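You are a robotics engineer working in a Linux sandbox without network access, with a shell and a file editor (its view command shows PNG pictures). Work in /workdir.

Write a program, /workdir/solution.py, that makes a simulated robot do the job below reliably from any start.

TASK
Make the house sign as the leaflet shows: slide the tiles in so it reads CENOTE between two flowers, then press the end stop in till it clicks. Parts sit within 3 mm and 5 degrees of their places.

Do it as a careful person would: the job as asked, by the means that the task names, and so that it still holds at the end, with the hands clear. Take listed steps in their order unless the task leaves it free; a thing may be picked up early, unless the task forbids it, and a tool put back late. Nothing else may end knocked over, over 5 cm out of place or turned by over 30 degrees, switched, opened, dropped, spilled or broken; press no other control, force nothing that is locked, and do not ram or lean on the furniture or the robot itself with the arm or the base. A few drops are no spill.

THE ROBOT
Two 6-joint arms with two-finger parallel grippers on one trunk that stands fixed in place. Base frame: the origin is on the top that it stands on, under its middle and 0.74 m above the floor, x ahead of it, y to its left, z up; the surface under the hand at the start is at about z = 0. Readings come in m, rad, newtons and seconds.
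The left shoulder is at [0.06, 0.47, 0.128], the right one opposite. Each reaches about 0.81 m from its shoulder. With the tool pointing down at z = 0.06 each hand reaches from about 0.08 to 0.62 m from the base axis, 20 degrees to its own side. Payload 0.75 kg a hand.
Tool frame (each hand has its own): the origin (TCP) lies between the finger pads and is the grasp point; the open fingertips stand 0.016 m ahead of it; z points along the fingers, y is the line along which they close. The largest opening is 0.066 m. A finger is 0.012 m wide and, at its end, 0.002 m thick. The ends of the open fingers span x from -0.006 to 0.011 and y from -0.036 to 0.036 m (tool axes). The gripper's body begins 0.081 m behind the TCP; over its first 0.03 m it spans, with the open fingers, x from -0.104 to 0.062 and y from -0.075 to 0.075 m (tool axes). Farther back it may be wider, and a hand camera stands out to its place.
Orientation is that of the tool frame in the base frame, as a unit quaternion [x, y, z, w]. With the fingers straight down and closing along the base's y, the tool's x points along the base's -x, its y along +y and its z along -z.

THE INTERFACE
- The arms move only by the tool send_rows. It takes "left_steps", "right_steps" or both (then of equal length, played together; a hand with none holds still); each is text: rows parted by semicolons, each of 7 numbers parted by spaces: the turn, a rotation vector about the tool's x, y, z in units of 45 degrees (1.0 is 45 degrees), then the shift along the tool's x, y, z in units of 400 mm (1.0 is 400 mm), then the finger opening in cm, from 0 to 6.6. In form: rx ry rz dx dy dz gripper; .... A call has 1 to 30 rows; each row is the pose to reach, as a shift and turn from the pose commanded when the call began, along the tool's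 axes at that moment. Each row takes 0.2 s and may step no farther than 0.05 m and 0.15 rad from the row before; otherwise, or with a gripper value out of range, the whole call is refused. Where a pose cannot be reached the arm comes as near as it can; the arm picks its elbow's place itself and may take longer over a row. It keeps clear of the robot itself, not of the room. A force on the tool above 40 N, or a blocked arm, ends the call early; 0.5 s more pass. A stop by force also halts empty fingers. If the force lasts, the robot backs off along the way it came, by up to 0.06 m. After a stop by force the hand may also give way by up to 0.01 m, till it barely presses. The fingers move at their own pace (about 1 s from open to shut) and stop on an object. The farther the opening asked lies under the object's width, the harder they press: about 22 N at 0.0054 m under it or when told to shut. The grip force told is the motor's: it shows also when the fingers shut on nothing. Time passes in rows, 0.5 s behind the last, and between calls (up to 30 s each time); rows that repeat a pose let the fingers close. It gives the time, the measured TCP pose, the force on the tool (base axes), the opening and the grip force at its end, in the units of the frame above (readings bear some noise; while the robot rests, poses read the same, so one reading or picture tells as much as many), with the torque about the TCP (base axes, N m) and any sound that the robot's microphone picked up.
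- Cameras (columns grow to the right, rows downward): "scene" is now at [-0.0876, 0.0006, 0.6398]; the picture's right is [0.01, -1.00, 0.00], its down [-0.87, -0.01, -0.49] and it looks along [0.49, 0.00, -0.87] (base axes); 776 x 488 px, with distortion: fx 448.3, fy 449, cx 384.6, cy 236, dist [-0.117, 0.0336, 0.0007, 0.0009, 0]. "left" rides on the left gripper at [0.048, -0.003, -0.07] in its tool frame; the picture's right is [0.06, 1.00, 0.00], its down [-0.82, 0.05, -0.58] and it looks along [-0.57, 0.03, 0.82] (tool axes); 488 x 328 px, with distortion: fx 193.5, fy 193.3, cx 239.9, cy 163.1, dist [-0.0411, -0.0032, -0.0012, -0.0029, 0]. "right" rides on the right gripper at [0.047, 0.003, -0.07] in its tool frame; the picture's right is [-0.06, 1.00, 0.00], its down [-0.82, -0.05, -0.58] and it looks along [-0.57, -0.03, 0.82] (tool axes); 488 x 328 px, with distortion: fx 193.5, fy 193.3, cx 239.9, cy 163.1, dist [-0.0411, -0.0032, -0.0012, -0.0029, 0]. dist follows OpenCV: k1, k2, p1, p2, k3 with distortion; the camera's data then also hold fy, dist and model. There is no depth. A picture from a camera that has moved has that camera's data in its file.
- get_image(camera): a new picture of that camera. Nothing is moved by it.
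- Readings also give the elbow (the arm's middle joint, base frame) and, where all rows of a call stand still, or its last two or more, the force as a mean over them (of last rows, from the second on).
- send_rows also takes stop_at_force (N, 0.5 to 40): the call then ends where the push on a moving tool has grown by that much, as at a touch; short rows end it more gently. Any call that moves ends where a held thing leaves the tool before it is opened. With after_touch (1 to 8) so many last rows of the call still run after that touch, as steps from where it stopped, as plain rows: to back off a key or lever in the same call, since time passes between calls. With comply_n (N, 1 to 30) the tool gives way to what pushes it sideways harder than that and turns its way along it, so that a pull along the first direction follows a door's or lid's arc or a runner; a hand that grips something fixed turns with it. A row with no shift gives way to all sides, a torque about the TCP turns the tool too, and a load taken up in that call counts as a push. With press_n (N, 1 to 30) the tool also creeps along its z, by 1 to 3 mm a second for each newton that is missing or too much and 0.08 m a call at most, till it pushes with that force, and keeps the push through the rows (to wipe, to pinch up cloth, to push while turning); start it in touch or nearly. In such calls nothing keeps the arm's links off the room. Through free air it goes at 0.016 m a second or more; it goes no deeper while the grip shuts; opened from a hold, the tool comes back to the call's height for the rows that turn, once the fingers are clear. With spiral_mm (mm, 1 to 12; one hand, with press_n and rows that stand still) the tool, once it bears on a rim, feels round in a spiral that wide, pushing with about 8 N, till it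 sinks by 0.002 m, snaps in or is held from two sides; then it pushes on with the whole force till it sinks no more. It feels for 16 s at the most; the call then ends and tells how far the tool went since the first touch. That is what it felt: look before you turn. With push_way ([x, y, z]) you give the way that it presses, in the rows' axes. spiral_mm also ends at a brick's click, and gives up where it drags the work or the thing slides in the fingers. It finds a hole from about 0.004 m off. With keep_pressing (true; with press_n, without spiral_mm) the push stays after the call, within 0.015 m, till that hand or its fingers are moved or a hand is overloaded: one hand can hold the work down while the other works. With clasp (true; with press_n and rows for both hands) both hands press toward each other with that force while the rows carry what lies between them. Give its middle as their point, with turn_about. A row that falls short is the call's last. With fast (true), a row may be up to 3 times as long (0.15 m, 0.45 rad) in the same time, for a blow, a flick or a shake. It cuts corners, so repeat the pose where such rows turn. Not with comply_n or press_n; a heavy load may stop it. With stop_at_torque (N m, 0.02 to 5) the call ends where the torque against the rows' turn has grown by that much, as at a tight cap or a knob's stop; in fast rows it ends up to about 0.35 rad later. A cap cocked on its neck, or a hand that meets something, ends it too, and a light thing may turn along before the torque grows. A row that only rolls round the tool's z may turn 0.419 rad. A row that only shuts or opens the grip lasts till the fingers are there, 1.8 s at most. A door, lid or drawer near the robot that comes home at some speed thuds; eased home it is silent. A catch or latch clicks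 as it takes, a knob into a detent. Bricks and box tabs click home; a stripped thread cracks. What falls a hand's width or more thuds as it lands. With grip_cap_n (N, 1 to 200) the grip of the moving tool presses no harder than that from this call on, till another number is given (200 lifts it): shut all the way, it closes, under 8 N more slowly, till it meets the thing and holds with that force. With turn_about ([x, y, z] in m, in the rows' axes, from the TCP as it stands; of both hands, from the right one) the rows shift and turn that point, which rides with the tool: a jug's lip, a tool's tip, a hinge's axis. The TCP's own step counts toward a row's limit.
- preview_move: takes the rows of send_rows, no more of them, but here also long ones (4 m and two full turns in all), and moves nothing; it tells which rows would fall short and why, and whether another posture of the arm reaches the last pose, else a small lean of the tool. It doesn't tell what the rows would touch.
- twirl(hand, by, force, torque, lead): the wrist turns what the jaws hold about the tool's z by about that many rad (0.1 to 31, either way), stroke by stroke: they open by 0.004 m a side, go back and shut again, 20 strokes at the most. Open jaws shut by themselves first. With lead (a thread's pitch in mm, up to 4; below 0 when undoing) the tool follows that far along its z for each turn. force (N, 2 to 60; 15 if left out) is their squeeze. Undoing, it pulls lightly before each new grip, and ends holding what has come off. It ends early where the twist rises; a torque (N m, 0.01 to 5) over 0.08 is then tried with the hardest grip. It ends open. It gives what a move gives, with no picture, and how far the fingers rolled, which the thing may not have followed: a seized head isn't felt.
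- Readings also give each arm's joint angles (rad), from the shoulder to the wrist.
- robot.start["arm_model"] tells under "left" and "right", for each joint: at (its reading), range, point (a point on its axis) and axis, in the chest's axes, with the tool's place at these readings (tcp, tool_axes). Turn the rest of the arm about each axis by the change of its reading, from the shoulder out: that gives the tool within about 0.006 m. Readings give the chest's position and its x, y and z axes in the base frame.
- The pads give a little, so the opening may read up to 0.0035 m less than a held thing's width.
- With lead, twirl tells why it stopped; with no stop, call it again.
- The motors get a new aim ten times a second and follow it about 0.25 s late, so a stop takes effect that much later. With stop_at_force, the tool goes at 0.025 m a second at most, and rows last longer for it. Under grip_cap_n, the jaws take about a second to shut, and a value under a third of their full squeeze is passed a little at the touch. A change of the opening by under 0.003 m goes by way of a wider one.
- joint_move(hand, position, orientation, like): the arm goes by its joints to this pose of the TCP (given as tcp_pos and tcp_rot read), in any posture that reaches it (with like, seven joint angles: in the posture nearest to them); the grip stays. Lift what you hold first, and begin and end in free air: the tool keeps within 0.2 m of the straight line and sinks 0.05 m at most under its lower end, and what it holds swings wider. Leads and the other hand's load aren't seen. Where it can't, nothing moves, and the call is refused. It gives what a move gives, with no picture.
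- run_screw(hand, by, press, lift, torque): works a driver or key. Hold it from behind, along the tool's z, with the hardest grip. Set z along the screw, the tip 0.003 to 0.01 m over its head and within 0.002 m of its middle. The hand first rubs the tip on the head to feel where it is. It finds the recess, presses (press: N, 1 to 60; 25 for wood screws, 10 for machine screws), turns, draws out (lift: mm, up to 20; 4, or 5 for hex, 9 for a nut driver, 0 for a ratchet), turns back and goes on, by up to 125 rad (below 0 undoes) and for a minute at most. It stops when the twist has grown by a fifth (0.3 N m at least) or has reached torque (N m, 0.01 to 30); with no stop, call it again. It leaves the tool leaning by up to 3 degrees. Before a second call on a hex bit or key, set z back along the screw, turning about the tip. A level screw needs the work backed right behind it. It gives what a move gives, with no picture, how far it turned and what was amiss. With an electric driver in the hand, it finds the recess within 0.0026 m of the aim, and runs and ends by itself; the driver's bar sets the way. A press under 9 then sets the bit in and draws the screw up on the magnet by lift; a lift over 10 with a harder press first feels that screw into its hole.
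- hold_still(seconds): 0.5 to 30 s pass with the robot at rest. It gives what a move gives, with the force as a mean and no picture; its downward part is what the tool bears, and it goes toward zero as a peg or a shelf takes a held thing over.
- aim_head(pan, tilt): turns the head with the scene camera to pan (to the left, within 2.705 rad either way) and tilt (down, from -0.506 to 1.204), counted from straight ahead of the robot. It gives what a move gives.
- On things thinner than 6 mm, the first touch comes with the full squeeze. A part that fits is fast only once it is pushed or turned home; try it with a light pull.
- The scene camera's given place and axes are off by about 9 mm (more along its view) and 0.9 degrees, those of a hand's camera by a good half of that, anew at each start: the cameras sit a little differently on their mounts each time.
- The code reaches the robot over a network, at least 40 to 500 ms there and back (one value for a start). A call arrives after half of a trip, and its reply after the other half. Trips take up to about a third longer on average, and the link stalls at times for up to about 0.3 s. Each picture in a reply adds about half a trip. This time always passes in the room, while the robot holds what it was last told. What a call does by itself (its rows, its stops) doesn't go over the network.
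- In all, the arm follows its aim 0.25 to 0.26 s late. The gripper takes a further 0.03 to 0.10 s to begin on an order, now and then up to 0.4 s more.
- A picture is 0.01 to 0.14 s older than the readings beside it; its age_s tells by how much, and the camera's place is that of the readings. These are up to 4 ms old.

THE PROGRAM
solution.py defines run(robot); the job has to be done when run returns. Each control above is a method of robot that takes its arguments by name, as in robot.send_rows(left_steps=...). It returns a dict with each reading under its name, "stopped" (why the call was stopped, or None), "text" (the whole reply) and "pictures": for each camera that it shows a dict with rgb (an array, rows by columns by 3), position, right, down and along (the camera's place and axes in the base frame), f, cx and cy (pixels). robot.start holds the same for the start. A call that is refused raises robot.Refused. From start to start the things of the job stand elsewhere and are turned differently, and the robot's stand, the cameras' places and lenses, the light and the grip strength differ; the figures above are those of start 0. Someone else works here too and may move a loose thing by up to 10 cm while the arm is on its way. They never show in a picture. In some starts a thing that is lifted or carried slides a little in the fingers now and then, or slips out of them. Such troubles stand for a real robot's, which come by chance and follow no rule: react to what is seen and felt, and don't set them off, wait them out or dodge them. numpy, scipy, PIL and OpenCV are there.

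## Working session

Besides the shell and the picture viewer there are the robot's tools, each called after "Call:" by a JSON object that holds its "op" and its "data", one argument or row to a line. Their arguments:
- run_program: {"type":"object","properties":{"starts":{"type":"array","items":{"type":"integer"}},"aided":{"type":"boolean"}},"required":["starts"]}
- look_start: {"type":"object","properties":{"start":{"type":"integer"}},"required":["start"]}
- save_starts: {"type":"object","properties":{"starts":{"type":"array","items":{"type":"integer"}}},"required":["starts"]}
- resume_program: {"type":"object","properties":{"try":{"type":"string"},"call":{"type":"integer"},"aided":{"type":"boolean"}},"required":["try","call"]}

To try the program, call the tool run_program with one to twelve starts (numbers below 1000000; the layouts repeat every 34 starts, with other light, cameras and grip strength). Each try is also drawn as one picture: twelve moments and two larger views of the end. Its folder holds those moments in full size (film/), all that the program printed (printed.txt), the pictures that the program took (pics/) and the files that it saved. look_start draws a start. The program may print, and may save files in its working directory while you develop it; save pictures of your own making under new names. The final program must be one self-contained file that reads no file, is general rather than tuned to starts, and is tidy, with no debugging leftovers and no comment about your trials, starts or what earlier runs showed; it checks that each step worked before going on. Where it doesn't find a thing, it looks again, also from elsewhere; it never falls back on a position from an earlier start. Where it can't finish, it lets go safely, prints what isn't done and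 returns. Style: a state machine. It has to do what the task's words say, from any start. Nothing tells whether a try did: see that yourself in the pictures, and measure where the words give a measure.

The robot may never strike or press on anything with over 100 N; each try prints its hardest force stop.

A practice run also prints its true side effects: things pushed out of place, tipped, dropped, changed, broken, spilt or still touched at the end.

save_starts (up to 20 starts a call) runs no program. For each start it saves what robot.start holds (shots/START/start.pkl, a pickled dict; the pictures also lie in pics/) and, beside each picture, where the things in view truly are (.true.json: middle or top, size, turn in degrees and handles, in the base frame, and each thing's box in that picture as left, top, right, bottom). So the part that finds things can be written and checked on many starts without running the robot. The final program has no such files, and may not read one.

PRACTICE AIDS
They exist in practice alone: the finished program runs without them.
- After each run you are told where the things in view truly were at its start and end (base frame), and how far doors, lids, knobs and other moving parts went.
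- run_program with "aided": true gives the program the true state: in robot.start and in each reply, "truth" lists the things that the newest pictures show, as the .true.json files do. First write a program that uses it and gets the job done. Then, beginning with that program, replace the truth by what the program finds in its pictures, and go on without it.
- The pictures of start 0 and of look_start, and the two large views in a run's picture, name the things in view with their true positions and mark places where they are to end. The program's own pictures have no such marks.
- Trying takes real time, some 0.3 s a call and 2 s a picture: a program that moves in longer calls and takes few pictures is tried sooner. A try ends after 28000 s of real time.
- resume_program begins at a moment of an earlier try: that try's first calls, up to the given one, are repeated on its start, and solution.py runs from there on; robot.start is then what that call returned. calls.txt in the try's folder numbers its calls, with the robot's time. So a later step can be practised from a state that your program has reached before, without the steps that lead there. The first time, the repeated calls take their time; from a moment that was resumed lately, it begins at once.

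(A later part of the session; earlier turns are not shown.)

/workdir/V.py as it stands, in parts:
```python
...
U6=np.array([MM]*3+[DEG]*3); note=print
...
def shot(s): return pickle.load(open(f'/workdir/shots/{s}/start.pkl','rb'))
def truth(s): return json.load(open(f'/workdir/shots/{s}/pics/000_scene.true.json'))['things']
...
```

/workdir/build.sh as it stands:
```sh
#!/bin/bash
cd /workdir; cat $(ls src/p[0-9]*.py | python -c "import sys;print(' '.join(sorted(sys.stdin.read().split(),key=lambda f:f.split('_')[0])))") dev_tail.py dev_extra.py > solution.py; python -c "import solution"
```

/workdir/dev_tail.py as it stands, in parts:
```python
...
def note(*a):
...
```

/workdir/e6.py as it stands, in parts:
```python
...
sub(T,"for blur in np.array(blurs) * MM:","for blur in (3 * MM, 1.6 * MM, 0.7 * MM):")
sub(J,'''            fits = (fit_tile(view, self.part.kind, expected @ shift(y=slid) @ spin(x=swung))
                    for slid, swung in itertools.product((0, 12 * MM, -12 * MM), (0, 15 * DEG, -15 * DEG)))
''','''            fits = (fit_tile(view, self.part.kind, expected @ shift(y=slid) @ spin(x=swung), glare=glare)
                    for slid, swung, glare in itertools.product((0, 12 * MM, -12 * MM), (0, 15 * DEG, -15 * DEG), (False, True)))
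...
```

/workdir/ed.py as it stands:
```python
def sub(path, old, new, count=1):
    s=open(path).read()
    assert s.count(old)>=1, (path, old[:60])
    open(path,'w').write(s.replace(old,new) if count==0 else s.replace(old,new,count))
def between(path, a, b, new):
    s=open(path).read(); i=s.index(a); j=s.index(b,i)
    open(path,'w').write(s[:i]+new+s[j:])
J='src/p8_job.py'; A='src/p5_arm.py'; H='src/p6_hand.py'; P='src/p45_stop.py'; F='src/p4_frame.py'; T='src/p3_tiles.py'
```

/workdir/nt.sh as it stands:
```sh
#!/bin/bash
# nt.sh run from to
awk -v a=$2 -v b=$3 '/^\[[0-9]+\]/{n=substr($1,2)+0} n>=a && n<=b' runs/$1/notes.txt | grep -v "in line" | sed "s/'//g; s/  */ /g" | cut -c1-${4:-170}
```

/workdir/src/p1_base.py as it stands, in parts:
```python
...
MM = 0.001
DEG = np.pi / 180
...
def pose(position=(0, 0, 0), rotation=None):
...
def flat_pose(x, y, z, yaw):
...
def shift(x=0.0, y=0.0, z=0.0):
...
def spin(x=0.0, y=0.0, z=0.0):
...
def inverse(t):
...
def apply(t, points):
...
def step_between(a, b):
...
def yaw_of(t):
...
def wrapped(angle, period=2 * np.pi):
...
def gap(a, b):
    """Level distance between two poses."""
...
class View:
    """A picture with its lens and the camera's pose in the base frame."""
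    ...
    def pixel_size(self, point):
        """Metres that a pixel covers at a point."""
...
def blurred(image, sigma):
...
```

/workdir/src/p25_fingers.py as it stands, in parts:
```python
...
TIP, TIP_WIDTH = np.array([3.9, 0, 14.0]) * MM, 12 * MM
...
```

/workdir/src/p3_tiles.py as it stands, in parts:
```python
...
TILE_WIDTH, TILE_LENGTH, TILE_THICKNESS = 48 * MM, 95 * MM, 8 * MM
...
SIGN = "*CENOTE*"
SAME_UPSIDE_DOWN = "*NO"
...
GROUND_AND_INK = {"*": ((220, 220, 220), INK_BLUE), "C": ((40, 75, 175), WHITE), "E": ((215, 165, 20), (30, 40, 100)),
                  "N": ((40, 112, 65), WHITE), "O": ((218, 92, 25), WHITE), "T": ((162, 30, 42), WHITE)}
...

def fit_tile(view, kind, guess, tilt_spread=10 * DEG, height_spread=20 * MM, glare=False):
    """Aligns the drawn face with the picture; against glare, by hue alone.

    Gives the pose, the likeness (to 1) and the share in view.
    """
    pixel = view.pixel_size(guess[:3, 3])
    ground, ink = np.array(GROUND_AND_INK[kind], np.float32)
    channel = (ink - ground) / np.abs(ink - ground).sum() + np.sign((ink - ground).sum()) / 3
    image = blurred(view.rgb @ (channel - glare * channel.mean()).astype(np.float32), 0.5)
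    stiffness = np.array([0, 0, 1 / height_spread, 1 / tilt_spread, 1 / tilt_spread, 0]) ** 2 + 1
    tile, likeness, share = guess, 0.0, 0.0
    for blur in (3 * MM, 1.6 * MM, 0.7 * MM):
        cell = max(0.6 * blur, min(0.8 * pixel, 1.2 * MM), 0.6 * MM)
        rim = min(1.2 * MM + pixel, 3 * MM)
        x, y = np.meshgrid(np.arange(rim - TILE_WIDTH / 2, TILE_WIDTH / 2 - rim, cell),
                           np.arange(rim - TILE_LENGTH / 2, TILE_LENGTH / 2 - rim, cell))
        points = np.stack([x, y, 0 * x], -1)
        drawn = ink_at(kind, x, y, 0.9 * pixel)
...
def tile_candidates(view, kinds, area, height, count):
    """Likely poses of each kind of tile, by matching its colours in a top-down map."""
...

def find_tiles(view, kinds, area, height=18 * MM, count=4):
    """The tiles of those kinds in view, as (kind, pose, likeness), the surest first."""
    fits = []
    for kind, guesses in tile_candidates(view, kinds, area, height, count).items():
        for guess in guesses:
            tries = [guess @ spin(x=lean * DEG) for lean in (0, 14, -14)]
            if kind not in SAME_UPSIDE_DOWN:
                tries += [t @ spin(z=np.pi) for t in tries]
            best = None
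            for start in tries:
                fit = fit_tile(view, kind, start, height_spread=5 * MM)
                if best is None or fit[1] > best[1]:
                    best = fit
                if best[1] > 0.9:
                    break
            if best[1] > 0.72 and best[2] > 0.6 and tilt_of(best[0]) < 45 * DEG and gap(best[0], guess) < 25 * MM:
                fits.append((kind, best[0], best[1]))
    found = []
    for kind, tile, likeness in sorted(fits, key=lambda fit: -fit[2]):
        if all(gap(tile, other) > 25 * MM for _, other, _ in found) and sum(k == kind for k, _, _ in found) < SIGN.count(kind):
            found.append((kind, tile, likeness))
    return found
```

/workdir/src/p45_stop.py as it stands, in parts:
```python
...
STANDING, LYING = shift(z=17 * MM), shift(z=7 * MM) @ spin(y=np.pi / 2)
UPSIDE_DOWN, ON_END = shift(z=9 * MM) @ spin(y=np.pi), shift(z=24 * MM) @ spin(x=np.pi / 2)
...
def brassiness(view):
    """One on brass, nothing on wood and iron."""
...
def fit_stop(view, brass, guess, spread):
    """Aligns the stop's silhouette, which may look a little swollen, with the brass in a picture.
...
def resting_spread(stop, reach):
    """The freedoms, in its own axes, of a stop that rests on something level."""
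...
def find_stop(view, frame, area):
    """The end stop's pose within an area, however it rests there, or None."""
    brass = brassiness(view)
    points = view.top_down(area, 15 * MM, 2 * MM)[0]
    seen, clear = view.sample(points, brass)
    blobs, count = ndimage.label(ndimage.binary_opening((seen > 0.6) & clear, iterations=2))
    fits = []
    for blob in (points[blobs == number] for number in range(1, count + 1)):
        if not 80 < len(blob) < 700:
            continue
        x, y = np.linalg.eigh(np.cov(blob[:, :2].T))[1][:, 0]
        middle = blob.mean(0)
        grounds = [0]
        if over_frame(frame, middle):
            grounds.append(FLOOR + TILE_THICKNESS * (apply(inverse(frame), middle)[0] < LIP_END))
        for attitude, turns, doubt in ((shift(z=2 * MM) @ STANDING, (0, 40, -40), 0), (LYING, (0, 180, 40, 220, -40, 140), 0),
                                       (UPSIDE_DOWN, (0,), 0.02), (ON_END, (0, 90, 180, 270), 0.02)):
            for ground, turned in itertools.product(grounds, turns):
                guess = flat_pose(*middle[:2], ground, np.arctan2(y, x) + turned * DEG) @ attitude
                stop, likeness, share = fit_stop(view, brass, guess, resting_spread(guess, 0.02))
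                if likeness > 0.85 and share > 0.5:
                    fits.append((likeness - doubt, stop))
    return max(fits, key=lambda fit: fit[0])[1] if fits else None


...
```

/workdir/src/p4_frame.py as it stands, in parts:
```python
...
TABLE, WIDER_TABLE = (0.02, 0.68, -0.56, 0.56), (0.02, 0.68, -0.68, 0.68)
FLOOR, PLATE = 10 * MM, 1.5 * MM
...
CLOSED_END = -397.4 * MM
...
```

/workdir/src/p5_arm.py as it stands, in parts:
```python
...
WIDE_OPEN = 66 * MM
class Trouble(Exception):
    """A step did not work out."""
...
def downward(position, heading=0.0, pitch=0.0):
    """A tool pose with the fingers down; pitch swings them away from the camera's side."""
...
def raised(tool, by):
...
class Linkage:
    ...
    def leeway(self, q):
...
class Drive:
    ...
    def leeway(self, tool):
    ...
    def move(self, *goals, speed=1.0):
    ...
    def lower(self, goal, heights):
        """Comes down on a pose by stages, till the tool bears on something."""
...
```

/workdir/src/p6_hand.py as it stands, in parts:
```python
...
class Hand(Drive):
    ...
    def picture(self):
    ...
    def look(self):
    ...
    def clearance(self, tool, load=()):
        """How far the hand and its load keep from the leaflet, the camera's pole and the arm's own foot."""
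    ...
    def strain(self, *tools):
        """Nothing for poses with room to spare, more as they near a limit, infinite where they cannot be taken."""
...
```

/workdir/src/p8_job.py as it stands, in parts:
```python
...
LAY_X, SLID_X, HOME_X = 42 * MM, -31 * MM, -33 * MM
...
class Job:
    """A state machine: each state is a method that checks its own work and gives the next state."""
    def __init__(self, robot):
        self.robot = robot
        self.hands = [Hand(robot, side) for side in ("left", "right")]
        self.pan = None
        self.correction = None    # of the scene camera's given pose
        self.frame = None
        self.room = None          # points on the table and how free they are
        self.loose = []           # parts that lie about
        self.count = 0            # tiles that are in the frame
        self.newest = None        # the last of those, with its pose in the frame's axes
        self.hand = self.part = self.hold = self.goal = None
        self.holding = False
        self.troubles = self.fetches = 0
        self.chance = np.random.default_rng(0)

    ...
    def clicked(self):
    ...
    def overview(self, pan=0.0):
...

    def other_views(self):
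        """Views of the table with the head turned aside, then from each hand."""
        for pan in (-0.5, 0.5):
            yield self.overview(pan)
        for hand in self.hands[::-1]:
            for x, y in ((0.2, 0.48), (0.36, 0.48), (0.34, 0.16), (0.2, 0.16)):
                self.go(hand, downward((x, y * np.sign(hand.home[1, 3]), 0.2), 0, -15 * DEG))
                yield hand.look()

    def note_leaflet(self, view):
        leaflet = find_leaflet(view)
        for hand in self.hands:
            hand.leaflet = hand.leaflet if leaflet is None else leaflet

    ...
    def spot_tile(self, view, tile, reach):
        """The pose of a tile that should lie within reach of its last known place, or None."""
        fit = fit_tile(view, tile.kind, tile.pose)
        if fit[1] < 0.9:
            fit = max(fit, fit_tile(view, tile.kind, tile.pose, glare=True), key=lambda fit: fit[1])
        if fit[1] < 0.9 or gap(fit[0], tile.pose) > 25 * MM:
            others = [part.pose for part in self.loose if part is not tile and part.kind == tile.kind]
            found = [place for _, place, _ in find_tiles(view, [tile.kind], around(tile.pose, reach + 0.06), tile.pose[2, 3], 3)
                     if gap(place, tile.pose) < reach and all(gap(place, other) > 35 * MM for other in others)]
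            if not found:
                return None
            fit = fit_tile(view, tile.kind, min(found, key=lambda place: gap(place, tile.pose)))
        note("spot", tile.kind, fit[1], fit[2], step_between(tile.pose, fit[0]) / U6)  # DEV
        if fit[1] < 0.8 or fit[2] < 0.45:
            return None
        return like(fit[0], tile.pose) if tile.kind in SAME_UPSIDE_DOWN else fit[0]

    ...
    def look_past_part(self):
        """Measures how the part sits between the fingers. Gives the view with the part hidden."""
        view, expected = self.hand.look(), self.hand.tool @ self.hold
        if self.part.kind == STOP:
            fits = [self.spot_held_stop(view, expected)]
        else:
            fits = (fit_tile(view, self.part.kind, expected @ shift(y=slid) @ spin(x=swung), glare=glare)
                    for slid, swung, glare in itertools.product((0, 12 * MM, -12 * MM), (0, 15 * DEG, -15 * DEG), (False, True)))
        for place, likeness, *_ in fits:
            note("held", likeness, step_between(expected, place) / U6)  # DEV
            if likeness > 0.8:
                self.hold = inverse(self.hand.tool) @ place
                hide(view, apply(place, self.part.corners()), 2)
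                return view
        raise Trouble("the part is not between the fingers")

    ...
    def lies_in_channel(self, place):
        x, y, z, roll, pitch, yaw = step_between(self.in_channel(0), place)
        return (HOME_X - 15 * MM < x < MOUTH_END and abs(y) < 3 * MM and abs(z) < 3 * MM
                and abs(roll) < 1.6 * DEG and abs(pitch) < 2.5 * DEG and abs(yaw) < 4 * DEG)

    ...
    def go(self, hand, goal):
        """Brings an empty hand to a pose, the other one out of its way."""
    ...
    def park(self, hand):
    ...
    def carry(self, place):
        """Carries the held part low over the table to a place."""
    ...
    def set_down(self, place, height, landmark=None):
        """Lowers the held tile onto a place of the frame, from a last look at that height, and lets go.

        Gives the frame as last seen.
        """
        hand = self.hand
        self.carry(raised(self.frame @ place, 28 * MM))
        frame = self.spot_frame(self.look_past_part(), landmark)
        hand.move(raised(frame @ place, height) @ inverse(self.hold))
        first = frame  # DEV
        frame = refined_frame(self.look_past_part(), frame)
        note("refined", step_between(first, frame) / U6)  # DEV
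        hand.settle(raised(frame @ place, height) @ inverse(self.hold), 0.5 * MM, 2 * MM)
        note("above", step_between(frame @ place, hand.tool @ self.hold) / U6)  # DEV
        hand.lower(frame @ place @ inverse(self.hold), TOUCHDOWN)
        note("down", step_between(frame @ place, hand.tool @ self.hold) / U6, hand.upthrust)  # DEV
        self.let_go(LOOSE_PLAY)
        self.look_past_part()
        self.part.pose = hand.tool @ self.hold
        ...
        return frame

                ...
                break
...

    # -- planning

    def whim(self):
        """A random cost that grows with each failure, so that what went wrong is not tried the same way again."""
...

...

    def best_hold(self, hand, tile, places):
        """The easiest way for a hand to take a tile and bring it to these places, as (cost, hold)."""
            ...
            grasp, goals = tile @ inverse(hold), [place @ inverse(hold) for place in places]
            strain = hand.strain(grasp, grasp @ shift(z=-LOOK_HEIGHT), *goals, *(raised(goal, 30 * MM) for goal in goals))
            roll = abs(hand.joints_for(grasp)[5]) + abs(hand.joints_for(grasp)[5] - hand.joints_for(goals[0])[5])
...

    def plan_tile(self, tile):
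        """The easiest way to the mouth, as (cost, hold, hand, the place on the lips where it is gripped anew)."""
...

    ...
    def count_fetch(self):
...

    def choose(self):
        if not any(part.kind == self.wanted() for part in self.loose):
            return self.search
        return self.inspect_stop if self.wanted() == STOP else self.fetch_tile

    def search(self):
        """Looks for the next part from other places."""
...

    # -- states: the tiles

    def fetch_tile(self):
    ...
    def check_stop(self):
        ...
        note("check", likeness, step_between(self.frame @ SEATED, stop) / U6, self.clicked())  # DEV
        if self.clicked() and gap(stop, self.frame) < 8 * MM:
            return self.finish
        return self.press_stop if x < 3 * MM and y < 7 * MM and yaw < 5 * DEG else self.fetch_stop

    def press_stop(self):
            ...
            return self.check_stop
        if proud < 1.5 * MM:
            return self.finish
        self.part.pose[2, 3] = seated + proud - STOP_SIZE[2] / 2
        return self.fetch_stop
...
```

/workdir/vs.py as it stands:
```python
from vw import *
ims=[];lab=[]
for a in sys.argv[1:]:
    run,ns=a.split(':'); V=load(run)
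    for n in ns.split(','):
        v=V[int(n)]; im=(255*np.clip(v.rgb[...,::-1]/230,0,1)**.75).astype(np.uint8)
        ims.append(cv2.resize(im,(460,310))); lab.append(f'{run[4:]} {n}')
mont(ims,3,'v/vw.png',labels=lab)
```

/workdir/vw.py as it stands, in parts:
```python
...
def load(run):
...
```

```bash
cd /workdir && grep -n "== \|TROUBLE" runs/017_start36/notes.txt | grep -B6 -A8 "search" | cut -c1-100 | head -30; grep -A9 "survey [0-9] \[" runs/017_start36/notes.txt | sed "s/  */ /g" | head -42;  grep "plan stop\|again\|== .*stop" runs/017_start44/notes.txt | sed "s/  */ /g" | cut -c1-120
```

```text
193:[200] == choose 5 left 366.00
194:[200] == fetch_tile 5 left 366.00
199:[205] == lay_tile 5 left 374.00
209:[218] == slide_tile 5 left 391.00
214:[223] == push_tile 5 left 402.30
218:[224] == choose 6 left 402.30
219:[224] == search 6 left 402.30
223:[246] TROUBLE 'E' is not in sight
224:[246] == recover 6 left 448.60
225:[246] == survey 6 left 448.60
238:[249] == choose 6 left 455.20
239:[249] == fetch_tile 6 left 455.20
244:[254] == pass_tile 6 right 474.90
253:[265] == fetch_tile 6 right 489.90
260:[273] == lay_tile 6 left 506.40
[37] survey 0 [191.79 109.11 10.83 0. 0. 97.32] 
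* [ 454.64 -235.95 18.68 -0.11 0.15 -91.53] 
* [ 416.93 -164.38 20.16 11.97 -10.67 -89.94] 
O [391.8 -96.35 16.26 6.69 -7.32 -85.79] 
E [466.63 -4.23 14.99 0.4 -0.46 -89.23] 
C [457.87 67.66 17.64 -0.12 0.17 -89.36] 
T [454.28 153.66 18.23 0.31 0.13 90.49] 
N [317.84 253.26 10.84 -0.42 0.06 -60.2 ] 
end stop [ 303.21 -379.82 19. 0.12 0.12 -89.06]
[37] == choose 0 None 71.80
--
[249] survey 6 [191.68 108.48 11.04 0. 0. 97.36] 
E [ 431.57 -311.68 22.65 10.04 12.23 87.52] 
* [ 418.04 -164.74 18.73 12.01 -10.94 -90.08] 
end stop [ 302.89 -379.76 19. 0.09 0.17 -87.92]
[249] == choose 6 left 455.20
[249] == fetch_tile 6 left 455.20
[249] plan E 4.33 right [ -0. -0. -180.] True
[251] spot E 0.99 1.00 [-1. -4.53 -3.54 -0.41 -0.79 0.57]
[252] grasp miss [-1.23 0.16 -0.94] 5.80
[254] gripped 47.40 22.30
--
[350] survey 8 [192.11 108.29 10.99 0. 0. 97.22] 
end stop [ 302.78 -379.73 19.01 0.07 0.24 -88.42]
[350] == choose 8 left 634.10
[350] == inspect_stop 8 left 634.10
[352] stop [ 304.42 -379.26 18.97 0.31 1.47 -88.77] [-0.02 -0.01 1. ] [ 1.64 0.47 -0.04]
[352] == fetch_stop 8 right 648.00
[352] plan stop 3.34 right 0 -30.00 1 [192.11 108.29 19.99 0. 0. 97.22]
[354] again 0.98960626 [-0.39 -1.2 -0.03 -0.1 -0.46 -0.58]
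[355] grasp miss [-0.12 0.14 0.79] -1.10
[356] gripped 13.40 25.30
[358] == inspect_stop 8 left 729.30
[360] == fetch_stop 8 right 744.70
[360] plan stop 12.50 right 1 90.00 8 [160. 20. 7. -46.72 80.93 46.72]
[362] again 0.9904192 [-0. 0.13 -0.04 0.18 -0.42 -0.22]
[366] == rest_stop 8 right 756.60
[374] == inspect_stop 8 right 774.00
[376] == fetch_stop 8 right 776.60
[376] plan stop 7.99 left 1 50.00 19 [ 160. 20. 17. -0. -0. -120.]
[379] again 0.9935916 [-0.11 3.1 6.74 0.64 -0.45 0.24]
[384] == rest_stop 8 left 803.60
[393] == inspect_stop 8 left 825.10
[396] == fetch_stop 8 right 836.20
[396] plan stop 23.85 right 1 140.00 30 [300. 192. 7. -23.51 87.75 23.51]
[399] again 0.99078065 [-2.32 -2.36 0.11 -0.14 0.6 -0.6 ]
[407] == rest_stop 8 right 861.70
[416] == inspect_stop 8 right 884.90
[419] == fetch_stop 8 left 895.50
[419] plan stop 7.93 left 1 50.00 29 [300. 196. 17. 0. 0. 30.]
[421] again 0.9905552 [ 0.01 -0.07 1.49 0.05 -0.76 0.16]
[425] == rest_stop 8 left 911.30
[434] == inspect_stop 8 left 932.60
[436] == fetch_stop 8 left 936.80
[436] plan stop 0.38 left 0 0.00 2 [ 307.68 58.23 19.82 -0. -0. -115.6 ]
[438] again 0.96972823 [-0.67 0.22 -0.11 0.07 -0.01 -0.04]
[442] == insert_stop 8 left 950.80
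[453] == check_stop 8 left 969.00
[457] == press_stop 8 left 973.00
[463] == check_stop 8 left 985.60
```

```bash
cd /workdir && ./nt.sh 017_start44 374 400 150; python vs.py 017_start44:378,384,389,395,396,399 2>&1 | tail -1; python -c "
from vw import *
print([n for n in load('017_start44') if n>370]); V=load('017_start36'); print([(n,v.info['side']) for n,v in V.items() if 224<n<250 or n<40])"
```

```text
[374] == inspect_stop 8 right 774.00
[376] stop [158.52 18.87 6.97 -47.33 80.51 47.76] [-1. 0. 0.] [-1.7 -0.69 2.19]
[376] == fetch_stop 8 right 776.60
[376] plan stop 7.99 left 1 50.00 19 [ 160. 20. 17. -0. -0. -120.]
[379] again 0.9935916 [-0.11 3.1 6.74 0.64 -0.45 0.24]
[380] grasp miss [-1.06 0.7 1.37] -1.50
[381] grasp miss [-0.46 -0.07 0.68] -0.10
[382] gripped 46.70 22.50
[384] held stop 0.99091625 [-0.49 -0. -0.92 0.13 -0.04 -0.01]
[384] held stop 0.990895 [-0.49 -0.01 -0.92 0.13 -0.01 -0.01]
[384] held 0.990895 [-0.49 -0.01 -0.92 0.13 -0.01 -0.01]
[384] == rest_stop 8 left 803.60
[387] held stop 0.992203 [-0.27 -0.07 0.01 -0.04 0.25 0.01]
[387] held stop 0.99228746 [-0.42 -0.05 0.04 -0.04 0.01 0.01]
[387] held 0.99228746 [-0.42 -0.05 0.04 -0.04 0.01 0.01]
[391] down [ 0.04 0.02 -2.43 -0.2 0. 0.16]
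[393] == inspect_stop 8 left 825.10
[396] stop [161.87 10.38 8.94 154.99 89.87 -1.62] [-0.02 0. -1. ] [ 1.89 -9.78 -5.54]
[396] == fetch_stop 8 right 836.20
[396] plan stop 23.85 right 1 140.00 30 [300. 192. 7. -23.51 87.75 23.51]
[399] again 0.99078065 [-2.32 -2.36 0.11 -0.14 0.6 -0.6 ]
[400] grasp miss [-1.92 -0.77 1.69] -1.50
KeyError: 378
[376, 379, 384, 387, 396, 399, 407, 410, 419, 421, 425, 428, 436, 438, 442, 444, 446, 457, 467]
[(18, 'scene'), (20, 'left'), (22, 'left'), (24, 'left'), (26, 'left'), (29, 'right'), (31, 'right'), (33, 'right'), (35, 'right'), (37, 'scene'), (39, 'right'), (226, 'scene'), (228, 'scene'), (231, 'right'), (233, 'right'), (235, 'right'), (237, 'right'), (240, 'left'), (242, 'left'), (244, 'left'), (246, 'left'), (249, 'scene')]
```

```bash
cd /workdir && python vs.py 017_start44:384,387,396 017_start36:37,228,231,233,235,249; python - <<'E'
from vw import *
V=load('017_start44')
for n in (384,387,396):
    print(n,[(t['centre'],t['yaw'],t['tilt']) for t in V[n].truth if 'stop' in t['name']])
E
```

```text
384 [([0.158, 0.017, 0.024], -62.0, 90)]
387 [([0.16, 0.013, 0.03], 60.0, 1)]
396 [([0.161, 0.011, 0.013], 60.0, 0)]
```

View /workdir/v/vw.png

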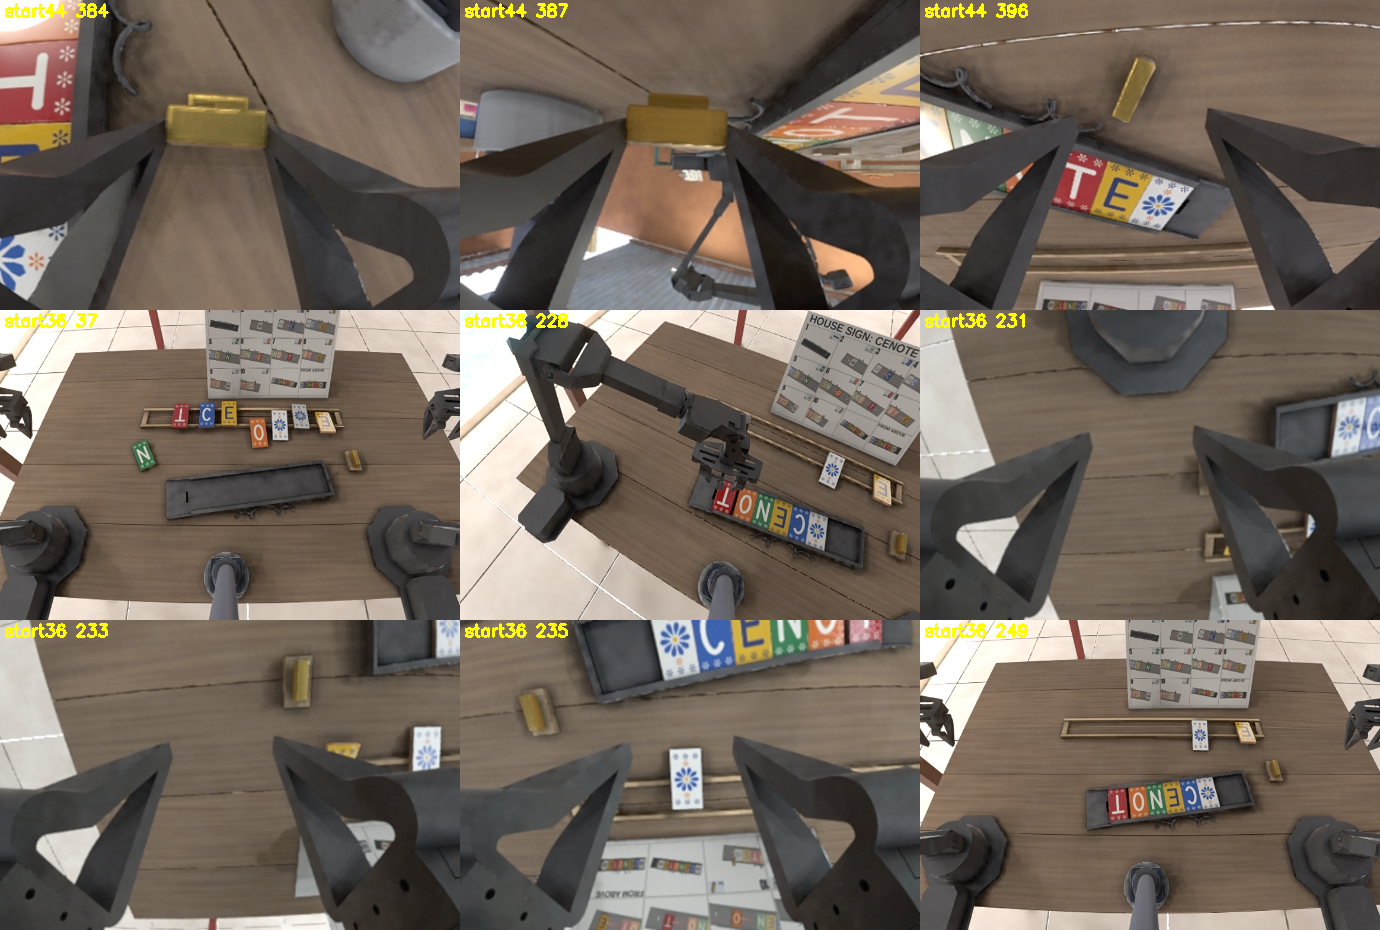

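```bash
cd /workdir && cat > t39.py <<'E'
from vw import *
V=load('017_start36')
for n in (37,226,228,249):
    v=V[n]; t=[t for t in v.truth if abs(t['centre'][1]+.316)<.01 and t['centre'][0]>.4][0]
    c=tile_candidates(v,['E'],TABLE,18*MM,4)['E']
    print(n,t['centre'],t['tilt'],[(g[:2,3]/MM,yaw_of(g)/DEG) for g in c])
    for g in c:
        if gap(g,pose(t['centre']))<.03:
            for gl in (0,1): print(gl,np.array([fit_tile(v,'E',g@spin(x=l*DEG)@spin(z=w*np.pi),height_spread=5*MM,glare=gl)[1] for w in (0,1) for l in (0,14,-14)]))
V=load('017_start44'); v=V[396]; b=brassiness(v)
for att in (shift(z=2*MM)@STANDING,STANDING,UPSIDE_DOWN):
    g=flat_pose(.161,.011,0,60*DEG)@att; r=fit_stop(v,b,g,resting_spread(g,.02)); print(r[1],r[0][:3,3]/MM)
E
python t39.py; cat t29.py | head -30
```

```text
37 [0.432, -0.316, 0.015] 14 [(array([464.,  -5.]), np.float64(-90.0)), (array([ 410., -164.]), np.float64(-90.0)), (array([ 455., -236.]), np.float64(-90.0)), (array([ 428., -164.]), np.float64(90.0))]
226 [0.432, -0.316, 0.015] 14 [(array([215., -71.]), np.float64(100.0)), (array([ 410., -164.]), np.float64(-90.0)), (array([ 428., -164.]), np.float64(90.0)), (array([239., -68.]), np.float64(100.0))]
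228 [0.432, -0.316, 0.015] 14 [(array([218., -71.]), np.float64(100.0)), (array([ 413., -164.]), np.float64(-90.0)), (array([ 431., -167.]), np.float64(90.0)), (array([ 236., -167.]), np.float64(100.0))]
249 [0.432, -0.316, 0.015] 14 [(array([218., -71.]), np.float64(100.0)), (array([ 410., -164.]), np.float64(-90.0)), (array([ 428., -164.]), np.float64(90.0)), (array([ 440., -314.]), np.float64(90.0))]
0 [0.   0.92 0.   0.   0.46 0.  ]
1 [0.85 0.86 0.58 0.   0.53 0.  ]
0.958754 [159.96  10.84  18.94]
0.9657688 [160.34  10.75  16.94]
0.9885265 [161.82  10.39   8.95]
from t28 import *
far=flat_pose(2,2,0,0)
def att(S):
    up=S[2,:3]; k=np.argmax(abs(up)); return {0:'lying',1:'onend',2:'stand' if up[2]>0 else 'upside'}[k]
z=[]
for run,n,what,d,t in D:
    v=mk(d); i=v.info
    if what=='held': continue
    x,y=t['centre'][:2]; S=find_stop(v,i['frame'],(x-.15,x+.15,y-.15,y+.15))
    if S is None: print(run,n,what,'NONE',t['tilt']); continue
    R,lk,_=fit_stop(v,brassiness(v),S,resting_spread(S,.005))
    z.append((zerr(S,t),zerr(R,t)))
    if (att(S)=='lying')!=(t['tilt']>45) or abs(z[-1][1])>3 or lk<.93: print(run,n,what,att(S),t['tilt'],t['centre'][2],np.round(z[-1],1),lk)
print(len(z),np.sqrt((np.array(z)**2).mean(0)))
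```

```bash
cd /workdir && cat > e7.py <<'E'
from ed import *
between(T,"def fit_tile(view","    stiffness = np.array([0, 0, 1 / height",'''def fit_tile(view, kind, guess, tilt_spread=10 * DEG, height_spread=20 * MM):
    """Aligns the drawn face with the picture. Gives the pose, the likeness (to 1) and the share in view."""
    ground, ink = np.array(GROUND_AND_INK[kind], np.float32)
    channel = (ink - ground) / np.abs(ink - ground).sum() + np.sign((ink - ground).sum()) / 3
    fit = align_face(view, channel, kind, guess, tilt_spread, height_spread)
    if fit[1] > 0.88 or kind == "*":
        return fit
    # Glare spoils the brightness sooner than the hue.
    return max(fit, align_face(view, channel - channel.mean(), kind, guess, tilt_spread, height_spread), key=lambda fit: fit[1])


def align_face(view, channel, kind, guess, tilt_spread, height_spread):
    pixel = view.pixel_size(guess[:3, 3])
    image = blurred(view.rgb @ channel.astype(np.float32), 0.5)
''')
sub(T,"height=18 * MM, count=4):","height=18 * MM, count=6):")
sub(J,'''            fits = (fit_tile(view, self.part.kind, expected @ shift(y=slid) @ spin(x=swung), glare=glare)
                    for slid, swung, glare in itertools.product((0, 12 * MM, -12 * MM), (0, 15 * DEG, -15 * DEG), (False, True)))
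''','''            fits = (fit_tile(view, self.part.kind, expected @ shift(y=slid) @ spin(x=swung))
                    for slid, swung in itertools.product((0, 12 * MM, -12 * MM), (0, 15 * DEG, -15 * DEG)))
''')
sub(J,'''        if fit[1] < 0.9:
            fit = max(fit, fit_tile(view, tile.kind, tile.pose, glare=True), key=lambda fit: fit[1])
''','')
sub(P,"(UPSIDE_DOWN, (0,), 0.02), (ON_END, (0, 90, 180, 270), 0.02)","(UPSIDE_DOWN, (0,), 0.05), (ON_END, (0, 90, 180, 270), 0.02)")
sub(J,"abs(pitch) < 2.5 * DEG and","abs(pitch) < 4.5 * DEG and")
between(J,"    def other_views(self):","    def note_leaflet",'''    def other_views(self):
        """Views of the table with the head turned aside, then from each hand."""
        for hand in self.hands:
            self.park(hand)
        for pan in (-0.5, 0.5):
            yield self.overview(pan)
        for x, hand in itertools.product((0.38, 0.27, 0.16), self.hands):
            hand.asked_opening = WIDE_OPEN
            self.go(hand, downward((x, 0.26 * np.sign(hand.home[1, 3]), 0.24), 0, 5 * DEG))
            yield hand.look()

''')
sub(J,'''        self.carry(raised(self.frame @ place, 28 * MM))
        frame = self.spot_frame''','''        # With no tile to go by, a look from the camera's side takes in the nearer rail.
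        aside = (self.frame @ place @ inverse(self.hold))[:2, 0] * (0 if landmark else 10 * MM)
        self.carry(shift(*aside, 28 * MM) @ self.frame @ place)
        frame = self.spot_frame''')
E
python e7.py && ./build.sh && cat > t40.py <<'E'
from V import *
import sys
for s in range(int(sys.argv[1]),40,2):
    v=View(shot(s)['pictures']['scene']); T=truth(s); t0=time.time()
    f=find_tiles(v,sorted(set(SIGN)),TABLE); dt=time.time()-t0
    tl=[t for t in T if 'tile' in t['name']]; bad=[]
    for k,p,l in f:
        d=[gap(p,pose(t['centre'])) for t in tl]; j=np.argmin(d)
        if d[j]>.03 or (len(tl)==8 and SIGN[j]!=k) or (k not in SAME_UPSIDE_DOWN and abs(wrapped(yaw_of(p)-tl[j]['yaw']*DEG))>.3): bad.append((k,round(l,2),p[:2,3]))
    print(s,len(f),len(tl),'%.2f %.1fs'%(min(l for _,_,l in f),dt),bad,end=' | ')
E
export OMP_NUM_THREADS=1; python t40.py 0 > o1.txt & python t40.py 1 > o2.txt; wait; cat o1.txt o2.txt; cat > t41.py <<'E'
from V import *
class R: Refused=KeyError
for s in (0,5,12):
    r=R(); r.start=shot(s); J=Job(r); lf=[t for t in truth(s) if 'leaf' in t['name']][0]
    for h in J.hands:
        h.leaflet=flat_pose(*lf['centre'][:2],0,(lf['yaw']+90)*DEG)@shift(-.0965)
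        print([ (round(h.leeway(t),2),round(h.clearance(t),3)) for t in [downward((x, 0.26 * np.sign(h.home[1, 3]), 0.24), 0, 5 * DEG) for x in (.38,.27,.16)]])
E
echo; python t41.py | sed 's/np.float64//g'
```

```text
0 8 8 0.92 9.5s [] | 2 8 8 0.91 9.1s [('E', np.float64(0.91), array([ 0.4 , -0.32]))] | 4 8 8 0.98 8.5s [] | 6 8 8 0.98 9.2s [('T', np.float64(0.99), array([0.43, 0.15]))] | 8 8 8 0.97 8.1s [] | 10 8 8 0.98 9.1s [] | 12 8 8 0.98 8.6s [] | 14 7 8 0.91 8.1s [] | 16 8 8 0.97 8.4s [] | 18 8 8 0.98 8.4s [] | 20 8 8 0.98 8.6s [] | 22 8 8 0.97 9.4s [] | 24 8 8 0.97 8.8s [] | 26 8 8 0.98 8.4s [] | 28 8 8 0.98 8.0s [] | 30 8 8 0.97 7.7s [] | 32 7 8 0.97 8.5s [] | 34 8 8 0.92 7.9s [] | 36 7 8 0.99 8.2s [] | 38 8 8 0.98 8.4s [] | 1 8 8 0.98 9.7s [] | 3 8 8 0.98 9.1s [] | 5 8 8 0.99 8.9s [] | 7 8 8 0.95 8.9s [] | 9 8 8 0.98 9.2s [] | 11 8 8 0.97 8.4s [] | 13 8 8 0.93 8.3s [] | 15 8 8 0.98 8.2s [] | 17 8 8 0.98 8.4s [] | 19 8 8 0.98 8.3s [] | 21 8 8 0.98 7.8s [] | 23 8 8 0.99 7.6s [] | 25 8 8 0.96 7.8s [('C', np.float64(0.99), array([0.43, 0.04])), ('T', np.float64(0.99), array([0.43, 0.12])), ('*', np.float64(0.96), array([ 0.49, -0.28]))] | 27 8 8 0.91 8.1s [] | 29 8 8 0.98 8.2s [] | 31 8 8 0.97 8.6s [] | 33 8 8 0.94 7.6s [] | 35 8 8 0.98 8.3s [] | 37 8 8 0.98 8.3s [] | 39 8 8 0.99 8.9s [] | 
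[((0.66), (0.182)), ((0.67), (0.158)), ((0.61), (0.114))]
[((0.66), (0.131)), ((0.67), (0.158)), ((0.61), (0.114))]
[((0.66), (0.079)), ((0.67), (0.158)), ((0.61), (0.114))]
[((0.66), (0.106)), ((0.67), (0.158)), ((0.61), (0.114))]
[((0.66), (0.13)), ((0.67), (0.158)), ((0.61), (0.114))]
[((0.66), (0.113)), ((0.67), (0.158)), ((0.61), (0.114))]
```

```bash
cd /workdir && python - <<'E'
from V import *
for t in truth(29): print(t['name'],t['centre'],t['yaw'],t['tilt'],t.get('size'))
E
cat >> e7.py <<'E'
E
python - <<'E'
import sys; sys.path.insert(0,'/workdir')
from ed import *
import os; os.chdir('/workdir')
sub(J,"*(raised(goal, 30 * MM) for goal in goals))","*(raised(goal, 30 * MM) for goal in goals),\n                                 raised(goals[0], 30 * MM) @ shift(x=10 * MM))")
E
./build.sh; python t7.py 16 11 25
```

```text
iron sign frame [0.142, -0.173, 0.01] -94.0 0 [0.454, 0.133, 0.021]
flower tile [0.302, -0.255, 0.016] -88.0 0 [0.048, 0.095, 0.008]
letter tile [0.3, -0.039, 0.016] -84.0 0 [0.048, 0.095, 0.008]
letter tile [0.305, -0.43, 0.016] 90.0 0 [0.048, 0.095, 0.008]
letter tile [0.303, 0.124, 0.016] -93.0 0 [0.048, 0.095, 0.008]
letter tile [0.305, -0.19, 0.016] -90.0 0 [0.048, 0.095, 0.008]
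letter tile [0.3, 0.036, 0.016] 86.0 0 [0.048, 0.095, 0.008]
letter tile [0.305, -0.11, 0.016] -90.0 0 [0.048, 0.095, 0.008]
flower tile [0.313, -0.353, 0.016] -90.0 0 [0.048, 0.095, 0.008]
end stop [0.246, -0.487, 0.014] -64.0 7 [0.014, 0.048, 0.026]
leaflet [0.532, -0.237, 0.133] -87.0 0 [0.42, 0.193, 0.265]
16 *r  -0  2.5|ClR -0  5.6|Er   8  2.8|NlR -0  5.5|Or  -0  2.5|TlR -0  5.8|Er  -0  2.5|*r  -0  2.5 1.6s
11 *r  -0  0.1|ClR -0  3.4|Er  -0  0.7|NlR -0  3.4|Or  -0  0.1|TlR -0  3.8|Er  -0  0.1|*r  -0  0.1 1.6s
25 *rR -0  3.7|Cl  -0  0.5|ErR -0  3.4|Nl -16  5.0|OrR -0  3.7|Tl  -0  0.2|El -24  3.6|*rR  8  4.5 2.1s
```

View /workdir/shots/29/pics/000_scene.png

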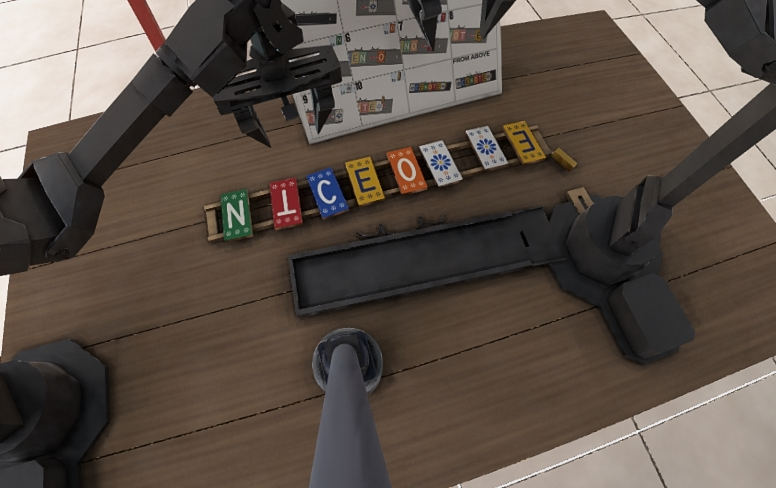

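```bash
cd /workdir && cat > e8.py <<'E'
from ed import *
sub(J,'''        self.frame = None
''','''        self.frame = None
        self.frame_place = None   # where the frame lay, if it had to be moved
''')
sub(J,"        self.holding = False\n        self.troubles","        self.holding = self.seated = False\n        self.troubles")
sub(J,'''    # -- planning

''','''    def move_frame(self, start, end):
        """Sets the parted fingertips down near the frame's closed end and takes them along the frame's length."""
        ways = [(hand, *(downward(apply(self.frame, (CLOSED_END + x, 0, 3 * MM)), yaw_of(self.frame) + turned) @ pose(-TIP)
                         for x in (start, end))) for hand in self.hands for turned in (0, np.pi)]
        hand, first, last = min(ways, key=lambda way: way[0].strain(*way[1:]) + self.whim())
        if not np.isfinite(hand.strain(first, last)):
            raise Trouble("the frame's closed end is out of reach")
        hand.asked_opening = 45 * MM
        self.go(hand, raised(first, 25 * MM))
        hand.lower(first, (5 * MM, 0))
        hand.move(last, speed=0.25)
        note("moved frame", step_between(last, hand.tool) / U6, hand.reply[hand.side + "_force"])  # DEV
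        back = pose(np.sign(start - end) * 8 * MM * self.frame[:3, 0]) @ hand.tool
        hand.move(back, raised(back, 30 * MM))

    # -- planning

''')
sub(J,'''    def plan_tile(self, tile):''','''    def mouth_strain(self, frame):
        """How hard it is to put tiles into a frame that lies so."""
        mouth = [frame @ shift(x, 0, TILE_THICKNESS) for x in (LAY_X, SLID_X)]
        return min(self.best_hold(hand, mouth[0], mouth)[0] for hand in self.hands)

    def plan_tile(self, tile):''')
sub(J,'''    def choose(self):
''','''    def choose(self):
        if self.seated:
            return self.restore_frame
        if self.count == 0 and self.mouth_strain(self.frame) > 4:
            return self.draw_frame
''')
sub(J,'''    # -- states: the tiles
''','''    # -- states: the frame

    def draw_frame(self):
        """Draws the frame by its closed end till there is room to work at the mouth."""
        self.count_fetch()
        if self.frame_place is None:
            self.frame_place = self.frame
        for way in np.arange(30, 160, 10) * MM:
            if self.mouth_strain(self.frame @ shift(-way)) < 1:
                self.move_frame(28 * MM, -way)
                return self.survey
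        raise Trouble("the frame's mouth is out of reach")

    def restore_frame(self):
        """Pushes a frame that was moved back to where it lay."""
        way = 0 if self.frame_place is None else step_between(self.frame, self.frame_place)[0]
        if way < 25 * MM:
            return self.finish
        self.count_fetch()
        self.move_frame(-25 * MM, way - 10 * MM)
        return self.survey

    # -- states: the tiles
''')
sub(J,'''        if self.clicked() and gap(stop, self.frame) < 8 * MM:
            return self.finish
''','''        if self.clicked() and gap(stop, self.frame) < 8 * MM:
            self.seated, self.troubles, self.fetches = True, 0, 0
            return self.restore_frame
''')
sub(J,'''        if proud < 1.5 * MM:
            return self.finish
''','''        if proud < 1.5 * MM:
            return self.restore_frame
''')
E
python e8.py && ./build.sh && cat > t42.py <<'E'
from V import *
class R: Refused=KeyError
for s in range(34):
    r=R(); r.start=shot(s); J=Job(r); T=truth(s)
    fr=[t for t in T if 'frame' in t['name']][0]
    F=flat_pose(*fr['centre'][:2],FLOOR,fr['yaw']*DEG)@shift(.1705,-.01)
    c=J.mouth_strain(F)
    if c>.6: print(s,np.array([J.mouth_strain(F@shift(-w*MM)) for w in range(0,160,10)]))
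E
python t42.py
```

```text
16 [2.15 0.88 0.15 0.16 0.16 0.16 0.17 0.17 0.17 0.17 0.18 0.18 0.18 0.18 0.18 0.19]
29 [ inf  inf  inf  inf  inf  inf  inf 9.33 3.58 1.64 0.19 0.2  0.2  0.2  0.2  0.2 ]
```

```bash
cd /workdir && python - <<'E'
from ed import *
sub(J,'''        if proud < 1.5 * MM:
            return self.restore_frame
''','''        if proud < 1.5 * MM:
            self.seated = True
            return self.restore_frame
''')
E
./build.sh
```

```text
(no output)
```

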